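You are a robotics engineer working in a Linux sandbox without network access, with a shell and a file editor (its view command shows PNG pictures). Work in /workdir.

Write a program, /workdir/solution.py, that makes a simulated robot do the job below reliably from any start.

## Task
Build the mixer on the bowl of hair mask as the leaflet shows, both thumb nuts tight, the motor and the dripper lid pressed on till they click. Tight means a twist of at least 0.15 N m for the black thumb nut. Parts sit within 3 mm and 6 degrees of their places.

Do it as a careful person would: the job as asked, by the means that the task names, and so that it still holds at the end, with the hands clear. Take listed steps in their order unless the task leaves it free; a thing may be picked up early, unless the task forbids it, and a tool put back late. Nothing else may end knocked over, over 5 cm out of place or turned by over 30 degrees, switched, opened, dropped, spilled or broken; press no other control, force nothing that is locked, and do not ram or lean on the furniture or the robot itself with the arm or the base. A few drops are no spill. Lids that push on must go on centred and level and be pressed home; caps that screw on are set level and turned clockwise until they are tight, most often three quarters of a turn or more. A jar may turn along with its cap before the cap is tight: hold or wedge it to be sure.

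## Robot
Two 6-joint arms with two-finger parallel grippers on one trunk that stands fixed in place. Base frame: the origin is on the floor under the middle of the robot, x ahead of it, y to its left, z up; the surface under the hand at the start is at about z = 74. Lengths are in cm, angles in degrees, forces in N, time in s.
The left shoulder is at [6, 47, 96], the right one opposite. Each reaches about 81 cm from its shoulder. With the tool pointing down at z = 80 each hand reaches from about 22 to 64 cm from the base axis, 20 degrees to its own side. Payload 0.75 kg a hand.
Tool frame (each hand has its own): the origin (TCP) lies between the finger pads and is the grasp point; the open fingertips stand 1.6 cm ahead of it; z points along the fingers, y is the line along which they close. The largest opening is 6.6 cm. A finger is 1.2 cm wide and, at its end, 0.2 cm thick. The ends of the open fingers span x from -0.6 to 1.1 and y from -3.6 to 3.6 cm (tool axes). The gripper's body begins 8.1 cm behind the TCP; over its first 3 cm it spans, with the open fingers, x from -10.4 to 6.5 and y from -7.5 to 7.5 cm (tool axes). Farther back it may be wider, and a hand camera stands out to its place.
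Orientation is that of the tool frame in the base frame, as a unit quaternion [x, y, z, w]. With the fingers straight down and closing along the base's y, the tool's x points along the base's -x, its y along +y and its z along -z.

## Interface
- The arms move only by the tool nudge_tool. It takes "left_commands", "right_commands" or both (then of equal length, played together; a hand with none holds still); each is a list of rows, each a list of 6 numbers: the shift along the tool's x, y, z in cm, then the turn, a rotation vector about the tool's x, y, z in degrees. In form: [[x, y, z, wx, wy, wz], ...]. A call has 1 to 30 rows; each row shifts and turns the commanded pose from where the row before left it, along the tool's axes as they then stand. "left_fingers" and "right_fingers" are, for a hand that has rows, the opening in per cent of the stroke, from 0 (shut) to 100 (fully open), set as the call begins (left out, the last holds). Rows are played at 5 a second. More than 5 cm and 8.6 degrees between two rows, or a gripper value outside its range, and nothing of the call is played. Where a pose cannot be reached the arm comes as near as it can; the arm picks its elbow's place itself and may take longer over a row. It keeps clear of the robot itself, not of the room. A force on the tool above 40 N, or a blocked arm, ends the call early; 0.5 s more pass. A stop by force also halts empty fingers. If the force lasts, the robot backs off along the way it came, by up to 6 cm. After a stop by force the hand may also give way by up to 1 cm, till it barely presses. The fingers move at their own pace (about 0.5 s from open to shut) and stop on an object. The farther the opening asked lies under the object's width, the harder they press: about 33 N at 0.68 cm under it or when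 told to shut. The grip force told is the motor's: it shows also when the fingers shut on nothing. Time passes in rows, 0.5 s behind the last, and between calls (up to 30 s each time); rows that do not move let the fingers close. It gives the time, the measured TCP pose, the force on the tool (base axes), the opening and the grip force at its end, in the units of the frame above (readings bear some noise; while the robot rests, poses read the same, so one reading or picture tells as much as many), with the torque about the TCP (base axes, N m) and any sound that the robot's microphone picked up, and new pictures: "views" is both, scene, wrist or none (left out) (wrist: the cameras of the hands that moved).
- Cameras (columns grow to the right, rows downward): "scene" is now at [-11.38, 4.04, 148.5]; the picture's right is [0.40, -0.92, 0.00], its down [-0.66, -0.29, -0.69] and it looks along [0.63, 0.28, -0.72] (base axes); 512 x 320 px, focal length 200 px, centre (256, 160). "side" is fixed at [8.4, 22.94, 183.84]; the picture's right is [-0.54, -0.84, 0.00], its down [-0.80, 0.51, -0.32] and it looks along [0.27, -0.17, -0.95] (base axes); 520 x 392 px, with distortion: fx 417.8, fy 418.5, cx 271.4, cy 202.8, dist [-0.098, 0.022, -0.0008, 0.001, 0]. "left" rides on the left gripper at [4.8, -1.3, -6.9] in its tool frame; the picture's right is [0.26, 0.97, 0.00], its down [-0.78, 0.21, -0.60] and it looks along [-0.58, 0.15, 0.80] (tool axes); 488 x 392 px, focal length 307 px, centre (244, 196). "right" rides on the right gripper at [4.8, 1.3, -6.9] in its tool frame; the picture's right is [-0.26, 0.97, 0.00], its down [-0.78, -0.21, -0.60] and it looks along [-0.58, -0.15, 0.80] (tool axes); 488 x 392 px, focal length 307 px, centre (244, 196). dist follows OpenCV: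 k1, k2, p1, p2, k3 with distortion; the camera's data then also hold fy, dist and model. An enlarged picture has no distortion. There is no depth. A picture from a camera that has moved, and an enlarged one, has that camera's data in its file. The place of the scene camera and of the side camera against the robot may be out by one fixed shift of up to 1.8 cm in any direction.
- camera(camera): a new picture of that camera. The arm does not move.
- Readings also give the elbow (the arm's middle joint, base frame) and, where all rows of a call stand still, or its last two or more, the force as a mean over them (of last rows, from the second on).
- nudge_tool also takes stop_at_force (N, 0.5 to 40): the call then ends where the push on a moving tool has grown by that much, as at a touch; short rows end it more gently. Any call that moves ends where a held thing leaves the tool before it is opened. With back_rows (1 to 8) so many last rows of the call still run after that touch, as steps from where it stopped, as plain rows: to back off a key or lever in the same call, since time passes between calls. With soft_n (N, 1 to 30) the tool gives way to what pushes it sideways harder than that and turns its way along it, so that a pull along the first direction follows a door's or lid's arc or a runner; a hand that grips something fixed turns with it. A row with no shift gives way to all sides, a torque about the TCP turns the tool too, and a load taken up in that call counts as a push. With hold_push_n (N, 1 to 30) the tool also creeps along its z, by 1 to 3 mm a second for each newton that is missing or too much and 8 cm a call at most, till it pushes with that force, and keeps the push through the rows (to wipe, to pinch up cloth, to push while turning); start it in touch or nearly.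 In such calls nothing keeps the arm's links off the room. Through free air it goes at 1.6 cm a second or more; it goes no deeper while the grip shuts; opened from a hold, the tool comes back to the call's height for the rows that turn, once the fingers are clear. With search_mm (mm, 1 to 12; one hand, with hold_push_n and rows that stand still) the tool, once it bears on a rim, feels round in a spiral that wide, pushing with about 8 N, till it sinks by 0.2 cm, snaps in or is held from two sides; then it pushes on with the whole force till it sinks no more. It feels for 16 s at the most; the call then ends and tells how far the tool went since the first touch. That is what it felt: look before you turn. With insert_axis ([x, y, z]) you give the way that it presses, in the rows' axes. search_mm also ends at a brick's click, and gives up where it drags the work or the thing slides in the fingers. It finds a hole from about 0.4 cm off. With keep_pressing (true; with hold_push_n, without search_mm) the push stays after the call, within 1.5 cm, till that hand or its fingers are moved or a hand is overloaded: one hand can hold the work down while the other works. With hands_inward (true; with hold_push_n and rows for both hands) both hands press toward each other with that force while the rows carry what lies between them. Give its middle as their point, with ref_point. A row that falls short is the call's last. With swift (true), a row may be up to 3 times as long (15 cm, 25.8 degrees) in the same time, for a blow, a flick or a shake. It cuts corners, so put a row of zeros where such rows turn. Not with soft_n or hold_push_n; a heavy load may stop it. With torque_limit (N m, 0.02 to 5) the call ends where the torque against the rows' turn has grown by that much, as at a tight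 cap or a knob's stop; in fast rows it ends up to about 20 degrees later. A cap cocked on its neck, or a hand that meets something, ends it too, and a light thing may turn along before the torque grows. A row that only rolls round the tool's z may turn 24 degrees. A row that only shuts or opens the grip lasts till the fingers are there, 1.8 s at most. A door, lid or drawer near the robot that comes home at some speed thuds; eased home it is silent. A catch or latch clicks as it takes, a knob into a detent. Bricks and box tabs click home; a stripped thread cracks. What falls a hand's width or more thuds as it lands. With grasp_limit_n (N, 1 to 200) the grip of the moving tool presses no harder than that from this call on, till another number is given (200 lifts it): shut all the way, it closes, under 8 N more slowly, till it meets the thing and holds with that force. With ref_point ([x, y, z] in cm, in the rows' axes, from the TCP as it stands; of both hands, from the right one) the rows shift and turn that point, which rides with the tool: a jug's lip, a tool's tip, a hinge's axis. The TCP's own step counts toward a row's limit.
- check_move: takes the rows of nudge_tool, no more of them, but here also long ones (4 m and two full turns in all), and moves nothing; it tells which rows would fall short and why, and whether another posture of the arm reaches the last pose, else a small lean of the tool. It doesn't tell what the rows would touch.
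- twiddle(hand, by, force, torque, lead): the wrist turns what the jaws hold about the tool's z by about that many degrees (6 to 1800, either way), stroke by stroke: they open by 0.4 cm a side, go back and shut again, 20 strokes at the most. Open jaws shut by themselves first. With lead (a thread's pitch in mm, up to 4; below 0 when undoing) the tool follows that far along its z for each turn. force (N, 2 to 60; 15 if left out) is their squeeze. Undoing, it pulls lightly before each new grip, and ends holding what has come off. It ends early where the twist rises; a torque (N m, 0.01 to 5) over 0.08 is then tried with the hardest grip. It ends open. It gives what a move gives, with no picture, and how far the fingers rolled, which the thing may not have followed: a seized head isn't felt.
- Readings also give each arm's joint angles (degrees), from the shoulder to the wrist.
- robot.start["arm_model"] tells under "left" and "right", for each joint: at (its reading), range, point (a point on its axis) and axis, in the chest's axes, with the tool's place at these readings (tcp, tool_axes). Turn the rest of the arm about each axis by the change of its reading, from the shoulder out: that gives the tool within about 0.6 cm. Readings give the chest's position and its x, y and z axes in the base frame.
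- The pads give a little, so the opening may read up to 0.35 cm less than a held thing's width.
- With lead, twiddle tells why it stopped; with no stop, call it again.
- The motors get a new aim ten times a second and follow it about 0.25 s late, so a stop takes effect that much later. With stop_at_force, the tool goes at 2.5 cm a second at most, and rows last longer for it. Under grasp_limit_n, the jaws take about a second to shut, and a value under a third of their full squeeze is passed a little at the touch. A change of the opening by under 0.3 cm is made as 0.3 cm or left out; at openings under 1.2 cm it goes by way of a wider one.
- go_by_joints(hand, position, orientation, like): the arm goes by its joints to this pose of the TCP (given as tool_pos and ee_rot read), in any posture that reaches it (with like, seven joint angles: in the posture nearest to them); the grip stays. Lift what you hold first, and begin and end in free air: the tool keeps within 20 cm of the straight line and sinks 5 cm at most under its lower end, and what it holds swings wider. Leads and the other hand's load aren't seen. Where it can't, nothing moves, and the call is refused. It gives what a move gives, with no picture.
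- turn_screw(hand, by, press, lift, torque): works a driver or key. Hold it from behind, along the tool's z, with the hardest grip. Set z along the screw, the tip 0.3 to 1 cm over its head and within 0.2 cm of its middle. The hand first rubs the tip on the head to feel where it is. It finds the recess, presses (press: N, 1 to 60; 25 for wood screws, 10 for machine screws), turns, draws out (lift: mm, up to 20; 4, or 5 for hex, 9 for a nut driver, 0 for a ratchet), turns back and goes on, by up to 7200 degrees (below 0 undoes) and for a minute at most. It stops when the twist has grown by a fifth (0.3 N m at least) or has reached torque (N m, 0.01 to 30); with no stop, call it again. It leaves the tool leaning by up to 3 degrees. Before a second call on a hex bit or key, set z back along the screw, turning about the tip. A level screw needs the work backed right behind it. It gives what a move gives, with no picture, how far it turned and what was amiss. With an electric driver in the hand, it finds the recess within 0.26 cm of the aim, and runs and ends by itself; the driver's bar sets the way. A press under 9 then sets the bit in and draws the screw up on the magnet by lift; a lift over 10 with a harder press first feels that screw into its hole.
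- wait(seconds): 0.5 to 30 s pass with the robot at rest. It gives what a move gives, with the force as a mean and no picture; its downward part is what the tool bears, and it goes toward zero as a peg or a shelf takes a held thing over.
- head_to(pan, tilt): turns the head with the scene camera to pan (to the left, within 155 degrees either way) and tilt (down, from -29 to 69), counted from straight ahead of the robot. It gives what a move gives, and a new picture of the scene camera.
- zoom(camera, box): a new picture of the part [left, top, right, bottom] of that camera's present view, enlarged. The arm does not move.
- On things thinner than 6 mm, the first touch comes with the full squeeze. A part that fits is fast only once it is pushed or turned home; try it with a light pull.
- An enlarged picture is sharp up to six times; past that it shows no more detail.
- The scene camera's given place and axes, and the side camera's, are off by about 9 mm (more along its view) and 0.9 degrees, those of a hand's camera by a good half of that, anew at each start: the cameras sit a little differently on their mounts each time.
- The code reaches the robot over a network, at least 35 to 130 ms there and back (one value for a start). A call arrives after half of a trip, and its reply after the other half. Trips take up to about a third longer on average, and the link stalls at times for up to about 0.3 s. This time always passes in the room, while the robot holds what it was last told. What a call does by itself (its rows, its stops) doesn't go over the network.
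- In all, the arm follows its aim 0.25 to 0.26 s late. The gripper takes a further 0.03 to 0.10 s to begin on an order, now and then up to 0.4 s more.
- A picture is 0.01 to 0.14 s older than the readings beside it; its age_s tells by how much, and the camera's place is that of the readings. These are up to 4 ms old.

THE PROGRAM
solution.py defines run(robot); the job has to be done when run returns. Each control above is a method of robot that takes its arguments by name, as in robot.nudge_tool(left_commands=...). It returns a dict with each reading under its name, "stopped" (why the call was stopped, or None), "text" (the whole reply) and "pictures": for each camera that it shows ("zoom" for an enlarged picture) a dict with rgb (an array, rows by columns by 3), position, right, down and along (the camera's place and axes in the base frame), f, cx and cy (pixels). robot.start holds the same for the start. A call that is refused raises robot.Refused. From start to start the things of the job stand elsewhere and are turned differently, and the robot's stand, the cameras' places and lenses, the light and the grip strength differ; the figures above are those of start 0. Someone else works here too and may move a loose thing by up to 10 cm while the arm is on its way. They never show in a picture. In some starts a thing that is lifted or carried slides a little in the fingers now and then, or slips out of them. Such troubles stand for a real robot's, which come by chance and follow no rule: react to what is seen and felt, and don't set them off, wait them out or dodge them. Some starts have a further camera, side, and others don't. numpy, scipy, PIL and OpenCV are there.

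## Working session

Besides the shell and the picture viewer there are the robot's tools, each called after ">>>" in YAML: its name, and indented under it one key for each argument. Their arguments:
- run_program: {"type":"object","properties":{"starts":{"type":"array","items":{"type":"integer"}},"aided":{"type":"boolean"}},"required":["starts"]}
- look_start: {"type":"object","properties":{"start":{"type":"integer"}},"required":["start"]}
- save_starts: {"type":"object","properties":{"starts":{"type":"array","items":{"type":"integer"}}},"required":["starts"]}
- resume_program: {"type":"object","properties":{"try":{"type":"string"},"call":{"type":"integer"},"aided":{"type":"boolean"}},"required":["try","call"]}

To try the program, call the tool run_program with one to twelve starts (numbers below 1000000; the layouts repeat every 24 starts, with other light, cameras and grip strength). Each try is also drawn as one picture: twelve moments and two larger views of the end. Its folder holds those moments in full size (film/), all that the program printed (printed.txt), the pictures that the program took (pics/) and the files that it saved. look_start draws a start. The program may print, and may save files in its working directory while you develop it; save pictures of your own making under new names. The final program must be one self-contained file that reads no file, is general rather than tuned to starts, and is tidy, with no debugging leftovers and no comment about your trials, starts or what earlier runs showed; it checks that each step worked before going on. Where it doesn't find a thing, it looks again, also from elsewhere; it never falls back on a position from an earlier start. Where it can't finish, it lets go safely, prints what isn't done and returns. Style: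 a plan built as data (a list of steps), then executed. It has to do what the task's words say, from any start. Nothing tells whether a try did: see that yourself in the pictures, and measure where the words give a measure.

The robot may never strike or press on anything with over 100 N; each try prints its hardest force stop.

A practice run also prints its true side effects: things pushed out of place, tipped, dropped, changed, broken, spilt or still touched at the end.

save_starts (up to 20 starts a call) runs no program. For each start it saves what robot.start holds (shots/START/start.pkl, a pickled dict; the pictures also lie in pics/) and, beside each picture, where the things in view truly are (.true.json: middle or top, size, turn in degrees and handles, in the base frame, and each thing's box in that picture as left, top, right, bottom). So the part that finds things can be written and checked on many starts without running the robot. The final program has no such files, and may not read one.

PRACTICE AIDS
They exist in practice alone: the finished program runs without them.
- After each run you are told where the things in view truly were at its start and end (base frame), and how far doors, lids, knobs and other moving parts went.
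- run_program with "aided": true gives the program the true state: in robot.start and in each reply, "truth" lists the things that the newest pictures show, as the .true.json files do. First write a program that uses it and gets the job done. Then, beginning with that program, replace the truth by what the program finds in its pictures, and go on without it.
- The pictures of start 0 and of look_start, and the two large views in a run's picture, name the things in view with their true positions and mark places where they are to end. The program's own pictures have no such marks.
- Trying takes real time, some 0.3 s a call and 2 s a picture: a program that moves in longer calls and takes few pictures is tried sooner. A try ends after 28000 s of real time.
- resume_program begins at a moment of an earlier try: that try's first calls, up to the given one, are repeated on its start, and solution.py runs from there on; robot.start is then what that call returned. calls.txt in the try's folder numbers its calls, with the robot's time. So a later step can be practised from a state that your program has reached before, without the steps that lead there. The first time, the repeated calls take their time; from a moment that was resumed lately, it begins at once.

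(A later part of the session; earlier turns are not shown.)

```bash
cd /workdir && ls && wc -l src/*.py && cat src/k_fit.py
```

```text
__pycache__
core.py
dev.py
dev_wrapper.py
exp0.py
exp1.py
exp2.py
harness.py
kin0.py
pics
runs
shots
solution.py
src
src_041
src_042
src_046
src_053
start0
tools
v
   128 src/a_base.py
   199 src/b_solids.py
   151 src/c_parts.py
   225 src/d_view.py
   147 src/e_belief.py
   266 src/f_arm.py
   134 src/g_grips.py
   103 src/h_spot.py
   263 src/h_table.py
   211 src/h_takestock.py
   193 src/i_ways.py
   183 src/j_hands.py
   300 src/k_fit.py
   277 src/m_job.py
  2780 total
# ---------------------------------------------------------------- fitting a part

PROBES = np.vstack([ring(0.12, 4, 45), ring(0.22, 8), ring(0.34, 8, 22)])
STEP_DOWN = 0.45
PLAINLY = 0.3       # the score of a match that leaves no doubt
THREAD = 0.72       # how far above its seat a nut takes the thread
PITCH = 0.1
NUT_DEPTH = TIP + 0.6
NUT_GAP = 3.4
SWING = 156.0       # how far the hand rolls to either side in a stroke
SNUG = 0.12         # readings of the twist (N m), which hold some friction too
TIGHT = 0.25
WELL_TIGHT = 0.33
PLAY = 12.0         # how far the lid can turn either way on the bowl
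DRAGGED = (-PLAY, -8.0)   # and where a tight nut leaves it


def seat_error(thing, seat):
    """How far a part is from a frame in the room: sideways, upward and in angle."""
    miss = inverse(seat) @ thing.frame
    return length(miss[:2, 3]), float(miss[2, 3]), max(tilt_of(miss), abs(yaw_of(miss)) * thing.kind.keyed)


def check_seat(bench, arm, thing, proud=0.0):
    """Makes sure that a part sits where it belongs, or at most so much higher."""
    def sits():
        aside, above, angle = seat_error(thing, thing.parent.frame @ thing.seat)
        return aside < 0.5 and above < proud + 0.3 and angle < 6

    bench.look(arm, thing.parent, [other for other in bench.kin(thing.parent) if other is not thing])
    if (bench.look(arm, thing) or 0) < PLAINLY or not sits():
        bench.inspect(arm, thing, 2, PLAINLY)
        if not sits():
            raise Mishap(f"the {thing.kind.name} does not sit right")


class Descent:
    """The way of a held part down on to its seat."""

    def __init__(self, bench, arm, step, base, seat):
        self.bench, self.arm, self.step, self.base, self.seat = bench, arm, step, base, seat
        self.thing, self.aside = arm.load, np.zeros(2)

    def __enter__(self):
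        self.bench.park(self.arm.mate)
        self.bench.travel(self.arm, self.arm.solve(self.tool(self.step.entry + 2)))
        return self

    def __exit__(self, *_):
        """A part that is still in the hand is drawn straight up and clear."""
        if self.arm.load and self.height < self.step.entry + 0.5:
            self.arm.glide(shift(z=self.step.entry + 1.2 - self.height) @ self.arm.frame, 0.2, free=False)

    def tool(self, height):
        place = self.base.frame @ self.seat @ shift(z=height)
        if self.step.guide:
            shaft = self.bench.fitted[self.step.guide].frame
            top = carry(shaft, (0, 0, min(carry(inverse(shaft), place[:3, 3])[2], BEATER.shape.hull[:, 2].max())))
            place = shift(*(top - place[:3, 3])[:2] * np.clip((height - 0.6) / (self.step.entry - 1.2), 0, 1)) @ place
        return shift(*self.aside) @ place @ inverse(self.thing.local)

    @property
    def height(self):
        return seat_error(self.thing, self.base.frame @ self.seat)[1]

    def hover(self, height, within=0.04):
        self.arm.glide(self.tool(height))
        self.arm.settle(self.tool(height), self.thing.local[:3, 3], within)

    def line_up(self):
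        bench, arm = self.bench, self.arm
        self.hover(self.step.entry + 2.0, 0.1)
        check_load(bench, arm)
        if bench.look(arm, self.base, bench.kin(self.base)) == 0:
            raise Lost(self.base)
        if np.isinf(strain(arm.solve(self.tool(0)))) or length(difference(self.tool(self.step.entry + 2.0), arm.frame)[:3]) > 2:
            raise Mishap(f"the {self.thing.kind.name} is not over its place")
        self.hover(self.step.entry + 0.3)

    def sink(self, height):
        """Goes down toward a height, and tells whether the way was free."""
        stopped = self.arm.glide(self.tool(height), 0.15, free=False)
        return not stopped and self.height - height < (0.25 if self.arm.push > 5.5 else 0.8)

    def feel_down(self, end=0.0):
        """Lowers the part step by step. Where it is held up, lifts it a little and tries again a hair to the side."""
        probes, aim = list(PROBES), self.height
        while self.height > end + 0.15:
            aim = max(min(aim, self.height) - STEP_DOWN, min(end - 0.2, aim - 0.15))
            if not self.sink(aim):
                aim = self.height
                if aim < max(end + 0.28, self.step.slides):
                    break
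                self.arm.glide(self.tool(aim + 0.3), 0.3, free=False)
                if not probes:
                    raise Mishap(f"the {self.thing.kind.name} does not go on")
                self.aside = probes.pop(0)
                self.arm.settle(self.tool(aim + 0.2), self.thing.local[:3, 3], 0.04, 2)

    def check_entered(self, play):
        """Makes sure that the part has found its way, and has not just given way in the fingers."""
        check_load(self.bench, self.arm)
        self.bench.look(self.arm, self.base, self.bench.kin(self.base))
        aside, _, angle = seat_error(self.thing, self.base.frame @ self.seat)
        if aside > play or angle > 12:
            raise Mishap(f"the {self.thing.kind.name} has missed its place")

    def release(self):
        self.arm.glide(self.tool(self.height), 0.2, free=False)
        height = self.height
        let_go(self.arm, parent=self.base)
        self.thing.local = shift(z=-max(height, 0) * 0.7 - min(height, 0)) @ self.thing.local
        self.thing.loosen((0, 0, 0.4 * max(height, 0)), 0)
        self.arm.glide(self.arm.frame @ shift(z=-BACK), 0.4, free=False)


def lay(descent):
    descent.line_up()
    if descent.step.slides:
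        descent.feel_down(descent.step.entry - 1.5)
        descent.check_entered(0.5)
    descent.feel_down()
    descent.sink(max(descent.height - 0.55, -0.25))
    descent.release()


def press_till_click(arm, tool, point, forces):
    """Presses down harder and harder, unless the fingers slip. Tells whether a click was heard."""
    def clicked():
        return "snap" in arm.heard or "click" in arm.heard

    for force in forces:
        if clicked() or arm.frame[2, 3] < tool[2, 3] - 0.6 or arm.press(tool, -UP, force, point):
            break
    return clicked()


def snap_on(descent):
    arm, thing = descent.arm, descent.thing
    descent.line_up()
    arm.heard = ""
    descent.feel_down(0.12)
    thing.clicked = press_till_click(arm, descent.tool(0.1), thing.local[:3, 3], (10, 15, 19, 23, 26, 29))
    descent.release()


def press_home(bench, step):
    """Presses a part that has not clicked yet with the fingertips, from above."""
    thing = bench.fitted[step.base]
    if not thing.clicked:
        bench.inspect(bench.left, thing)
        gap, top = thing.kind.face
        holds = np.array([shift(0.34 + 0.5 * np.sign(pitch), 0, TIP + 0.3) @ turn(1, 180 + pitch) @ shift(z=-top) @ SPINS
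                          for pitch in (0, 12, -12, 24, -24)])
        arm, hold, width = easiest(bench, thing, Grips(holds, np.full(5, gap - 2 * LEEWAY), np.array([0, 0.3, 0.3, 0.8, 0.8])))
        reach_for(bench, arm, thing, hold, width)
        arm.heard, tool = "", arm.frame @ shift(z=0.3)
        thing.clicked = press_till_click(arm, tool, (0, 0, TIP), (8, 20, 26, 30, 33, 36, 40, 45))
        arm.glide(tool @ shift(z=-BACK), 0.3, free=False)
        check_seat(bench, arm, thing)
        if not thing.clicked:
            raise Mishap(f"no click of the {thing.kind.name} was heard")


def holds_nut(arm):
    return 1.6 < arm.gap < 2.5


def tighten(arm):
    """Bears down and turns on in small steps while the twist grows. Gives the greatest mean of two readings in a row."""
    last, twists = 0.0, [0.0]
    while arm.rolled < SWING + 8 and twists[-1] < WELL_TIGHT and (len(twists) < 7 or max(twists[-4:]) > max(twists[:-4]) + 0.03):
        onward = linkage(arm.mirror, arm.aim)[-1] @ shift(z=np.clip((11 - arm.push) / 35, -0.1, 0.2)) @ turn(2, 3)
        if arm.send([postures(arm.mirror, onward)], rest=4) or not holds_nut(arm):
            break
        twists.append((last + arm.twist) / 2)
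        last = arm.twist
    return max(twists)


def over_nut(arm, nut, height):
    """The posture in which the hand takes a nut on its stud, rolled back for a stroke."""
    joints = arm.solve(nut.parent.frame @ nut.seat @ shift(z=height + NUT_DEPTH) @ turn(1, 180))
    return np.r_[joints[:5], -arm.mirror * SWING]


def stroke(arm, tool, height, snug=False):
    """Turns a nut as far as the wrist goes, or till it resists. Gives its new height and the twist."""
    arm.press(tool, -UP, 7, PAD)
    twist = tighten(arm) if snug else 0.0
    for _ in range(12):
        if twist < SNUG and holds_nut(arm) and arm.rolled < SWING - 5:
            stopped = arm.roll(SWING - arm.rolled, 24 if height > 0.3 else 7, torque_limit=0.1)
            twist = tighten(arm) if holds_nut(arm) and (stopped or arm.twist > SNUG) else 0.0
    return max(height - PITCH * (arm.rolled + SWING) / 360, 0), twist


def leave_nut(arm, nut, lid, height):
    """Eases off and opens the fingers. They stay round the nut, with their tips clear of the cover."""
    nut.attach(lid, nut.seat @ shift(z=height), doubt((0.02, 0.02, 0.2), 1.0))
    lid.loosen((0.08, 0.08, 0.01), (0.1, 0.1, 2.5))
    arm.send([arm.lead(arm.joints)], 0.5, 2, gap=NUT_GAP)
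    sunk = arm.tool_at(over_nut(arm, nut, height))[2, 3] - arm.frame[2, 3]
    if sunk > 0.1:
        arm.glide(shift(z=sunk + 0.1) @ arm.frame, 0.3, free=False)


def start_nut(descent):
    """Sets a nut on its stud and gives it a first turn. From then on it must not be lifted: the lid would come along."""
    arm, nut = descent.arm, descent.thing
    descent.seat = descent.seat @ turn(2, SWING + arm.rolled)
    arm.roll(-SWING - arm.rolled)
    descent.line_up()
    descent.sink(THREAD - 0.1)
    descent.check_entered(0.25)
    tool, arm.load = descent.tool(THREAD), None
    nut.attach(descent.base, inverse(descent.base.frame) @ nut.frame, doubt(0.1, 2.0))
    height, _ = stroke(arm, tool, THREAD)
    leave_nut(arm, nut, descent.base, height)
    nut.loosen((0.1, 0.1, 0.2), 2.0)
    withdraw(arm, NUT_GAP)


def tighten_nut(bench, step):
    """Runs a nut down its stud stroke by stroke, and turns it tight."""
    nut, lid, twist, enough = bench.fitted[step.base], bench.fitted["lid"], 0.0, TIGHT
    arm = min(bench.arms, key=lambda arm: strain(over_nut(arm, nut, BACK)))
    bench.park(arm.mate)
    bench.travel(arm, over_nut(arm, nut, BACK), NUT_GAP)
    bench.look(arm, lid, bench.all(COVER))
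    if not bench.look(arm, nut):
        bench.inspect(arm, nut)
        bench.travel(arm, over_nut(arm, nut, BACK), NUT_GAP)
    height = float(np.clip((nut.local - nut.seat)[2, 3], 0, THREAD))
    arm.glide(arm.tool_at(over_nut(arm, nut, height)), 0.3)
    for _ in range(14):
        tool = arm.tool_at(over_nut(arm, nut, height))
        arm.settle(tool, PAD, 0.08, 2)
        arm.fingers(0)
        if not holds_nut(arm):
            break
        height, twist = stroke(arm, tool, height, twist >= SNUG or height < 0.1)
        held = holds_nut(arm)
        leave_nut(arm, nut, lid, height)
        if twist >= enough or not held:
            break
        enough = max(enough - 0.015 * (twist >= SNUG), 0.2)
        arm.roll(-SWING - arm.rolled)
        bench.look(arm, nut, bench.all(COVER))
    withdraw(arm, NUT_GAP)
    nut.loosen((0.02, 0.02, 0.3), 0.1)
    lid.loosen((0.1, 0.1, 0.01), (0.1, 0.1, 3))
    check_seat(bench, arm, nut)
    bench.dragged = True
    if twist < enough:
        raise Mishap("the thumb nut does not get tight")


def lid_askew(bench, likely):
    """How far the lid is turned on the bowl, given a likely range. The bowl's own turn shows in the beaters' hubs, through the glass."""
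    bowl, lid, arm = bench.bowl, bench.fitted["lid"], bench.left
    bench.inspect(arm, bench.fitted["cover"])
    askew = yaw_of(inverse(lid.seat) @ lid.local)
    slip = turn(2, np.clip(askew, *likely) - askew)
    bowl.local, lid.local = bowl.local @ slip.T, slip @ lid.local
    spread, seen = np.zeros(Belief.SIZE), 0
    spread[bowl.slot][5], spread[lid.slot][5] = 3.0, -3.0
    bench.belief.cov += np.outer(spread, spread)
    for _ in bench.tour(arm, carry(bowl.frame, 3 * UP), 26, 4, 22):
        bench.look(arm, lid, [bench.fitted["cover"]])
        view = bench.snap(arm, bench.all(BEATER))
        for beater in bench.all(BEATER):
            lean = turn_between(UP, carry(lid.local @ inverse(lid.seat) @ beater.seat, 8 * UP) - carry(beater.seat, 1.5 * UP))
            upright = shift(*beater.seat[:3, 3]) @ turn(2, yaw_of(beater.local))
            beater.attach(bowl, nudged(upright, np.r_[0, 0, 0, lean], carry(upright, 1.5 * UP)), doubt(0.02, (2, 2, 30)))
            seen += bool(bench.measure(arm.camera, view, beater, 0.28))
        if seen >= 2:
            break
    return yaw_of(inverse(lid.seat) @ lid.local)


def square_lid(bench, step):
    """Tightening drags the lid round on the bowl; takes what stands on it and turns it back."""
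    lid, handle = bench.fitted["lid"], bench.fitted[step.base]
    for attempt in range(4):
        likely, bench.dragged = DRAGGED if bench.dragged else (-PLAY, PLAY), False
        if abs(lid_askew(bench, likely)) < (2.5 if handle.kind is COVER and attempt < 2 else 4):
            return
        if attempt < 3:
            arm, hold, width = easiest(bench, handle, grips_of(handle.kind))
            reach_for(bench, arm, handle, hold, width)
            arm.fingers(0)
            goal = bench.bowl.frame @ lid.seat @ inverse(lid.frame) @ arm.frame
            arm.glide(goal, 0.1, free=False)
            arm.glide(goal)
            withdraw(arm, opening(width))
            lid.attach(bench.bowl, lid.seat, doubt((0.15, 0.15, 0.05), (0.3, 0.3, 3.0)))
    raise Mishap("the lid stays askew")
```

```bash
cd /workdir && cat src/g_grips.py && cat src/i_ways.py
```

```text
# ---------------------------------------------------------------- ways to hold a part

SPINS = turn(2, np.arange(0, 360, 15))
LEEWAY = 0.5   # between each open finger and the part
AJAR = 0.7     # how far the fingers open where two hands meet


def spread_balls(frames, balls):
    """The balls as each of the frames carries them."""
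    middles = balls[:, :3] @ np.swapaxes(frames[..., :3, :3], -1, -2) + frames[..., None, :3, 3]
    return np.concatenate([middles, np.broadcast_to(balls[:, 3:], middles.shape[:-1] + (1,))], -1)


def lowest(balls):
    return (balls[..., 2] - balls[..., 3]).min(-1)


@cache
def filling_of(kind):
    """Balls that fill a part, for keeping it clear of things while it is carried."""
    shape, size = kind.shape, max(kind.shape.radius / 6, 0.5)
    grid = np.array(list(product(*[fill(c - h, c + h, 0.7 * size) for c, h in zip(shape.centre, shape.half)])))
    inside = grid[shape.distance(grid) < 0.5 * size]
    return np.c_[inside, np.full(len(inside), 0.7 * size)]


@cache
def skin_of(kind):
    """Points all over the surface of a part."""
    shape = kind.shape
    points = shape.centre + (shape.half + 0.03) * np.random.default_rng(0).uniform(-1, 1, (150000, 3))
    return points[np.abs(shape.distance(points)) < 0.03][:2500]


def room_for(balls, bodies, limit=1.0):
    """For each set of balls, its least distance from the bodies, up to a limit."""
    flat = balls.reshape(-1, 4)
    gap = np.full(len(flat), limit)
    if len(flat):
        low, high = flat[:, :3].min(0) - 6, flat[:, :3].max(0) + 6
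        for shape, frame in bodies:
            centre = carry(frame, shape.centre)
            if (centre + shape.radius > low).all() and (centre - shape.radius < high).all():
                local = carry(inverse(frame), flat[:, :3])
                near = (np.abs(local - shape.centre) - shape.half).max(1) < flat[:, 3] + limit
                if near.any():
                    gap[near] = np.minimum(gap[near], shape.distance(local[near]) - flat[near, 3])
    return gap.reshape(balls.shape[:-1]).min(-1)


def opening(width):
    return round(min(width + 2 * LEEWAY, STROKE), 1)


def between_pads(points, margin=0.0):
    """Which points, in the tool's frame, lie between the pads and so far within their edges."""
    x, back = points[..., 0], TIP - points[..., 2]
    return (back > 0.05 + margin) & (back < 1.8 - margin) & (x > margin - 0.12 - 0.36 * back) & (x < 0.8 - margin + 0.2 * back)


def bite(holds, handle, low, high):
    """How long a piece of a band lies between the pads."""
    axis = np.array([(*handle, height, 0) for height in np.linspace(low, high, 60)])
    return (high - low) * between_pads(spread_balls(holds, axis)).mean(-1)


@dataclass
class Grips:
    """All ways to hold a kind of part: holds[k, s] is the part's frame in the tool's, for grip k at spin s."""

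    holds: np.ndarray
    width: np.ndarray
    cost: np.ndarray


def holds_on(kind, band, pitch, spin):
    """A few good holds on one band of a part at one pitch, each with the length that it grasps."""
    radius, low, high = band
    long = high - low > 2.5
    heights = np.linspace(low + 0.8, high - 0.8, 3) if long else np.linspace(low + 0.2, high - 0.2, 5)
    across = 0.0 if kind is NUT and pitch == 0 else 0.3
    holds = np.array([shift(across, 0, depth) @ turn(1, 180 + pitch) @ spin @ shift(-kind.handle[0], -kind.handle[1], -height)
                      for height in heights for depth in ((0.7,) if long or kind.keyed else (0.7, 0.9, 1.1, 1.3))])
    grasped, body = bite(holds, kind.handle, low, high), [(kind.shape, shift())]
    shut = spread_balls(inverse(holds), hand_balls(round(2 * radius + 0.4, 1)))
    wide = spread_balls(inverse(holds)[:, None] @ [shift(), shift(z=-1.5)], hand_balls(opening(2 * radius)))
    good = (grasped > 0.42) & (room_for(shut, body) > 0.15) & (room_for(wide, body).min(1) > 0.15)
    holds, grasped = holds[good], grasped[good]
    if long or not good.any():
        return zip(holds, grasped)
    tips = (inverse(holds) @ (0.35, 0, TIP, 1))[:, 2]
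    shallow = tips * np.cos(np.radians(pitch))
    best = [(grasped + 0.01 * shallow).argmax(), (np.minimum(grasped, 0.6) + 0.1 * shallow).argmax(), tips.argmax(), tips.argmin()]
    best = list(set(best[:1 if kind.keyed else 4 if 45 < abs(pitch) < 135 else 2] + [shallow.argmax()] * (not kind.keyed)))
    return zip(holds[best], grasped[best])


@cache
def grips_of(kind):
    found = []
    pitches, spins = (range(-60, 61, 15), SPINS) if kind.keyed else (range(-165, 181, 15), SPINS[:1])
    for band, pitch, spin in product(kind.bands, pitches, spins):
        for hold, grasped in holds_on(kind, band, pitch, spin):
            lever = carry(hold, kind.shape.centre) - PAD
            cost = grasped ** (-3 if kind.slender else -1) + kind.bands.index(band)
            cost += kind.heft * length(lever) + 0.15 * abs(lever[0]) * kind.keyed
            found.append(([hold] if kind.keyed else hold @ SPINS, 2 * band[0], cost))
    return Grips(*map(np.array, zip(*found)))


def room_to_pass(grips, hold, width, stride):
    """For each grip and every so many of its spins, how well a second hand clears the one that has the part."""
    tools = hold @ inverse(grips.holds[:, ::stride])
    room = np.where(tools[..., 2, 2] < 0.05, 0.8, 0)
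    for other, (mine, theirs) in product(np.unique(grips.width), ((0, 0), (0, AJAR), (AJAR, 0))):
        free = (room > 0.1) & (grips.width == other)[:, None]
        balls = spread_balls(tools[free], hand_balls(round(other + theirs, 1)))
        room[free] = np.minimum(room[free], room_for(balls, [(hand_shape(round(width + mine, 1)), shift())], 0.8))
    return room


def pinch_cost(room, least=0.1):
    return np.where(room > least, 0.3 / np.maximum(room, least), np.inf)


@cache
def passes_of(kind):
    """The cost of passing a part from each grip to each other grip."""
    grips = grips_of(kind)
    if kind.keyed:
        return np.full((len(grips.width),) * 2, np.inf)
    return np.array([pinch_cost(room_to_pass(grips, holds[0], width, 6).max(1), 0.2) for holds, width in zip(grips.holds, grips.width)])


# ---------------------------------------------------------------- ways to bring a part to its seat

BACK = 3.5          # how far the open hand stands back from a part before and after it holds it
LIFT = 3.0
PASS_COST = 4.5
STAGE_COST = 6.0


def reach_costs(bench, arm, thing, holds, widths, frame, rise, care=0.2, room_cost=pinch_cost):
    """What it costs to take or leave a part at a frame with each of the holds; infinite where it can't be done.

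    An arm that is nearly straight moves in jerks; care tells how much that matters."""
    tools = frame @ inverse(holds)
    postures = arm.solve(np.array([tools, shift(z=rise) @ tools, tools @ shift(z=-BACK)]))
    cost = np.where(np.abs(postures - postures[0]).max((0, -1)) < 40, strain(postures).max(0), np.inf)
    cost += care * (np.maximum(44 - postures[..., 2].min(0), 0) / 2.5) ** 2
    for failed in thing.failed_grips:
        cost += 3 * np.maximum(1 - np.linalg.norm((tools - failed) * (1, 1, 1, 0.2), axis=(-1, -2)), 0)
    bodies, within = bench.bodies(thing), np.isfinite(cost)
    cost[within] += pinch_cost(room_for(arm.limb_balls(postures[0][within])[:, 7:], bodies, 1.5), 0.5) - 0.2
    for width in np.unique(widths):
        open_hand, shut_hand = hand_balls(opening(width)), hand_balls(round(width, 1))
        places = np.argwhere(np.isfinite(cost) & (widths == width)[:, None])
        for first in range(0, len(places), 150):
            some = tuple(places[first:first + 150].T)
            there, room = tools[some], np.ones(len(some[0]))
            for moved, hand in ((there, open_hand), (there, shut_hand), (there @ shift(z=-BACK / 2), open_hand),
                                (there @ shift(z=-BACK), open_hand), (shift(z=rise / 2) @ there, shut_hand)):
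                free = room > 0.1
                room[free] = np.minimum(room[free], room_for(spread_balls(moved[free], hand), bodies))
            cost[some] += room_cost(room)
    return cost


def easiest(bench, thing, grips, onward=0.0):
    """The arm, the hold and the width with which a hand gets to a thing most easily."""
    costs = np.array([reach_costs(bench, arm, thing, grips.holds, grips.width, thing.frame, 1.0) for arm in bench.arms])
    costs += grips.cost[:, None] + onward
    if np.isinf(costs.min()):
        raise Mishap(f"no way to get at the {thing.kind.name}")
    side, grip, spin = cheapest(costs)
    return bench.arms[side], grips.holds[grip, spin], grips.width[grip]


def centred_grips(kind, holds):
    """Those of the holds in which the pads, once centred on the whole part or on its wall, meet faces that would not slip out."""
    found = []
    for hold, window in product(holds, (0.7, STROKE)):
        points = carry(hold, skin_of(kind))
        points = points[np.abs(points[:, 1]) < window]
        inner, outer = (points[between_pads(points, margin), 1] for margin in (0.2, -0.2))
        if len(inner) > 15 and np.ptp(outer) - np.ptp(inner) < 0.15 and np.ptp(outer) < min(window * 1.5, STROKE - 1):
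            hold, width = shift(0, -(outer.max() + outer.min()) / 2) @ hold, np.ceil(5 * np.ptp(outer)) / 5
            open_hand = spread_balls(inverse(hold) @ [shift(), shift(z=-1.5)], hand_balls(opening(width)))
            room = room_for(open_hand, [(kind.shape, shift())]).min()
            found += [([hold], width, 15 * (np.ptp(outer) - np.ptp(inner)) + 100 / len(inner) + pinch_cost(room))] * bool(room > 0.1)
    if not found:
        raise Mishap(f"the {kind.name} is out of reach")
    return Grips(*map(np.array, zip(*found)))


def rough_grip(bench, thing):
    """The arm, the hold and the width of some grip on a thing that lies awkwardly, by drawing lots and improving on the best."""
    shape, random = thing.kind.shape, np.random.default_rng(len(thing.failed_grips))
    heading, tilt, roll = random.uniform((0, -70, -30), (360, 70, 30), (150000, 3)).T
    tools = turn(2, heading) @ turn(1, 180 + tilt) @ turn(2, roll)
    spots = shape.centre + shape.half * random.uniform(-0.9, 0.9, (len(tools), 3))
    tools[:, :3, 3] = carry(thing.frame, spots) - tools[:, :3, :3] @ PAD
    holds = inverse(tools[np.isfinite(np.min([strain(arm.solve(tools)) for arm in bench.arms], 0))][:8000]) @ thing.frame
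    for spread in (1.0, 1.0, 0.7, 0.5, 0.3):
        grips = centred_grips(thing.kind, holds)
        costs = [reach_costs(bench, arm, thing, grips.holds, grips.width, thing.frame, 1.0, 0.2, lambda room: 10 * np.maximum(0.6 - room, 0))
                 for arm in bench.arms]
        best = grips.holds[np.argsort(np.min(costs, (0, 2)) + grips.cost)[:20], 0]
        holds = np.vstack([best, [nudged(hold, spread * random.normal(0, (0.3, 0.3, 0.3, 4, 4, 4)), PAD) for hold in best for _ in range(80)]])
    return easiest(bench, thing, centred_grips(thing.kind, holds))


def free_spots(bench, thing, kind, count=4):
    """Level places within both arms' reach and away from the bench's edge, where a kind of part can stand for a while."""
    shape, spots = kind.shape, []
    known = np.vstack([carry(frame, body.hull)[:, :2] for body, frame in (t.body for t in bench.boards + [bench.bowl])])
    planes = ConvexHull(known).equations
    foot = np.c_[shape.hull[:, :2] * (1 + 0.6 / shape.half[0]), np.zeros(len(shape.hull))][::1 + len(shape.hull) // 60]
    others = [t.screen for t in bench.things if t is not thing]
    for x, y, yaw in product(np.arange(24, 58, 1.5), np.arange(-20, 21, 1.5), range(0, 360, 45) if kind.keyed else (0,)):
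        far, inward = max(length(arm.foot[:2, 3] - (x, y)) for arm in bench.arms), -(planes @ (x, y, 1)).max()
        frame = shift(x, y) @ turn(2, yaw) @ shift(*-shape.centre[:2])
        if far < 68 and inward > 0.5 * shape.half[0]:
            on = bench.over_board(carry(frame, foot)) > 0
            if on.all() or not on.any():
                frame[2, 3] = BOARD_Z if on.any() else TABLE_Z
                balls = spread_balls(frame, filling_of(kind))
                room = room_for(np.c_[balls[:, :2], np.maximum(balls[:, 2], BOARD_Z + 1.8), balls[:, 3]], others, 4.0)
                if room > 1.0:
                    spots.append((far - 1.5 * room - (0.7 if thing.kind.stands else 2.0) * min(inward, 6), frame))
    chosen = []
    for _, frame in sorted(spots, key=lambda spot: spot[0]):
        if all(length(difference(frame, other) * (1, 1, 1, 0, 0, 0.04)) > 4 for other in chosen):
            chosen.append(frame)
    return chosen[:count]


def slide_way(bench, arm, thing, tool):
    """The level shift by which the tool, with what it holds, best slides a part to where good grips reach it."""
    grips, balls, options = grips_of(thing.kind), spread_balls(thing.frame, filling_of(thing.kind)), []
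    balls[:, 2] = np.maximum(balls[:, 2], lowest(balls) + 0.75)
    level, others = bench.over_board(thing.centre[None])[0] > 0, [t.body for t in bench.things if t not in (thing, arm.load)]
    for way in np.vstack([ring(far, 36) for far in (3, 6, 9, 12, 15)]):
        shifts = np.array([shift(*share * way) for share in np.linspace(0.1, 1, 10)])
        postures = arm.solve(shifts @ tool)
        if np.isfinite(strain(postures)).all() and ((bench.over_board((shifts @ np.r_[thing.centre, 1])[:, :3]) > 0) == level).all():
            if room_for(spread_balls(shifts, balls), others).min() > 0 and bench.clearance(arm, postures, without=[thing]).min() > 0.1:
                options.append((length((shifts[-1] @ thing.frame - arm.foot)[:2, 3]), shifts[-1]))
    ways = [way for _, way in sorted(options, key=lambda option: option[0])[:12]]
    costs = [min(reach_costs(bench, hand, thing, grips.holds, grips.width, way @ thing.frame, LIFT).min() for hand in bench.arms) for way in ways]
    if not ways:
        raise Mishap(f"there is no room to slide the {thing.kind.name} nearer")
    return ways[np.argmin(costs)]


class Ways:
    """For each arm and grip, the cost of the rest of a part's way: straight to its seat, by the other hand, or by a stop on the bench."""

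    def __init__(self, bench, thing, step, base):
        self.bench, self.thing, self.step, self.base, self.grips = bench, thing, step, base, grips_of(thing.kind)
        self.rest = {arm: self.seat_costs(arm, self.grips.holds, self.grips.width).min((0, 2)) for arm in bench.arms}
        self.spots = None

    def costs_at(self, arm, frame, holds=None, lift=LIFT):
        widths = self.grips.width if holds is None else np.array([arm.width])
        return reach_costs(self.bench, arm, self.thing, self.grips.holds if holds is None else holds, widths, frame, lift)

    def seat_costs(self, arm, holds, widths):
        base, slant = self.base.frame, np.degrees(np.arccos(np.clip(-holds[:, :1, 2, 2], -1, 1)))
        usable = slant[:, 0] < self.step.slant
        costs = np.full((len(self.step.seats),) + holds.shape[:2], np.inf)
        for cost, seat in zip(costs, self.step.seats):
            if usable.any():
                cost[usable] = reach_costs(self.bench, arm, self.thing, holds[usable], widths[usable], base @ seat, self.step.entry + 2, 1.0)
        stretch = length((base @ self.step.seats[0] - arm.foot)[:2, 3])
        blind = self.thing.kind.slender * (holds[:, :1, 0, 3] > arm.lens[0, 3] + 0.2)
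        return costs + 2 * (slant / max(self.step.slant, 30)) ** 2 + (max(stretch - 66, 0) / 6) ** 2 + 15 * blind

    def widen(self):
        """Takes in the ways that need more than one grip."""
        if self.spots is None:
            arms, passes = self.bench.arms, passes_of(self.thing.kind)
            frames = free_spots(self.bench, self.thing, self.thing.kind) if self.thing.kind.stands else []
            stops = [{arm: self.costs_at(arm, frame).min(1) for arm in arms} for frame in frames]
            for _ in range(3):
                onward = [STAGE_COST + min((stop[arm] + self.grips.cost + self.rest[arm]).min() for arm in arms) for stop in stops]
                for arm in arms:
                    passed = PASS_COST + (passes + self.grips.cost + self.rest[arm.mate]).min(1)
                    self.rest[arm] = np.min([self.rest[arm], passed, *[stop[arm] + rest for stop, rest in zip(stops, onward)]], 0)
            self.spots = list(zip(frames, onward))

    def first_grip(self, lift):
        """The arm, the hold and the width with which to take the part from where it is, if there are any."""
        taking = [self.costs_at(arm, self.thing.frame, lift=lift) + self.grips.cost[:, None] for arm in self.bench.arms]
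        for _ in range(2):
            costs = np.array([cost + self.rest[arm][:, None] for cost, arm in zip(taking, self.bench.arms)])
            if costs.min() > PASS_COST + 3:
                self.widen()
        side, grip, spin = cheapest(costs)
        return (self.bench.arms[side], self.grips.holds[grip, spin], self.grips.width[grip]) if np.isfinite(costs.min()) else None

    def next_move(self, arm):
        """What the arm that holds the part does next: ("fit", seat), ("stage", frame) or ("pass", holds and widths)."""
        spins = turn(2, np.arange(0, 360, 360 if self.thing.kind.keyed else 5))
        holds = (self.thing.local @ spins)[None]
        costs = self.seat_costs(arm, holds, np.array([arm.width]))[:, 0]
        seat, spin = cheapest(costs)
        moves = [(costs.min(), "fit", self.step.seats[seat] @ spins[spin].T)]
        if costs.min() > PASS_COST + 3:
            self.widen()
            for frame, onward in self.spots:
                costs = self.costs_at(arm, frame, holds)[0]
                moves.append((costs.min() + onward, "stage", frame @ spins[costs.argmin()].T))
            if not self.thing.kind.keyed:
                costs = pinch_cost(room_to_pass(self.grips, self.thing.local, arm.width, 2))
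                costs += (self.grips.cost + self.rest[arm.mate])[:, None]
                best = [np.unravel_index(k, costs.shape) for k in np.argsort(costs, None)[:8] if np.isfinite(costs.flat[k])]
                moves.append((costs.min() + PASS_COST, "pass", [(self.grips.holds[k, 2 * s], self.grips.width[k]) for k, s in best]))
        cost, *move = min(moves, key=lambda option: option[0])
        if np.isinf(cost):
            raise Mishap(f"no way to bring the {self.thing.kind.name} to its place")
        if move[0] == "pass":
            alike = (self.grips.width == arm.width) & (self.grips.holds[:, 0, :3, 2] @ self.thing.local[:3, 2] > 0.97)
            self.rest[arm][alike] = np.maximum(self.rest[arm][alike], cost) + PASS_COST
        return move
```

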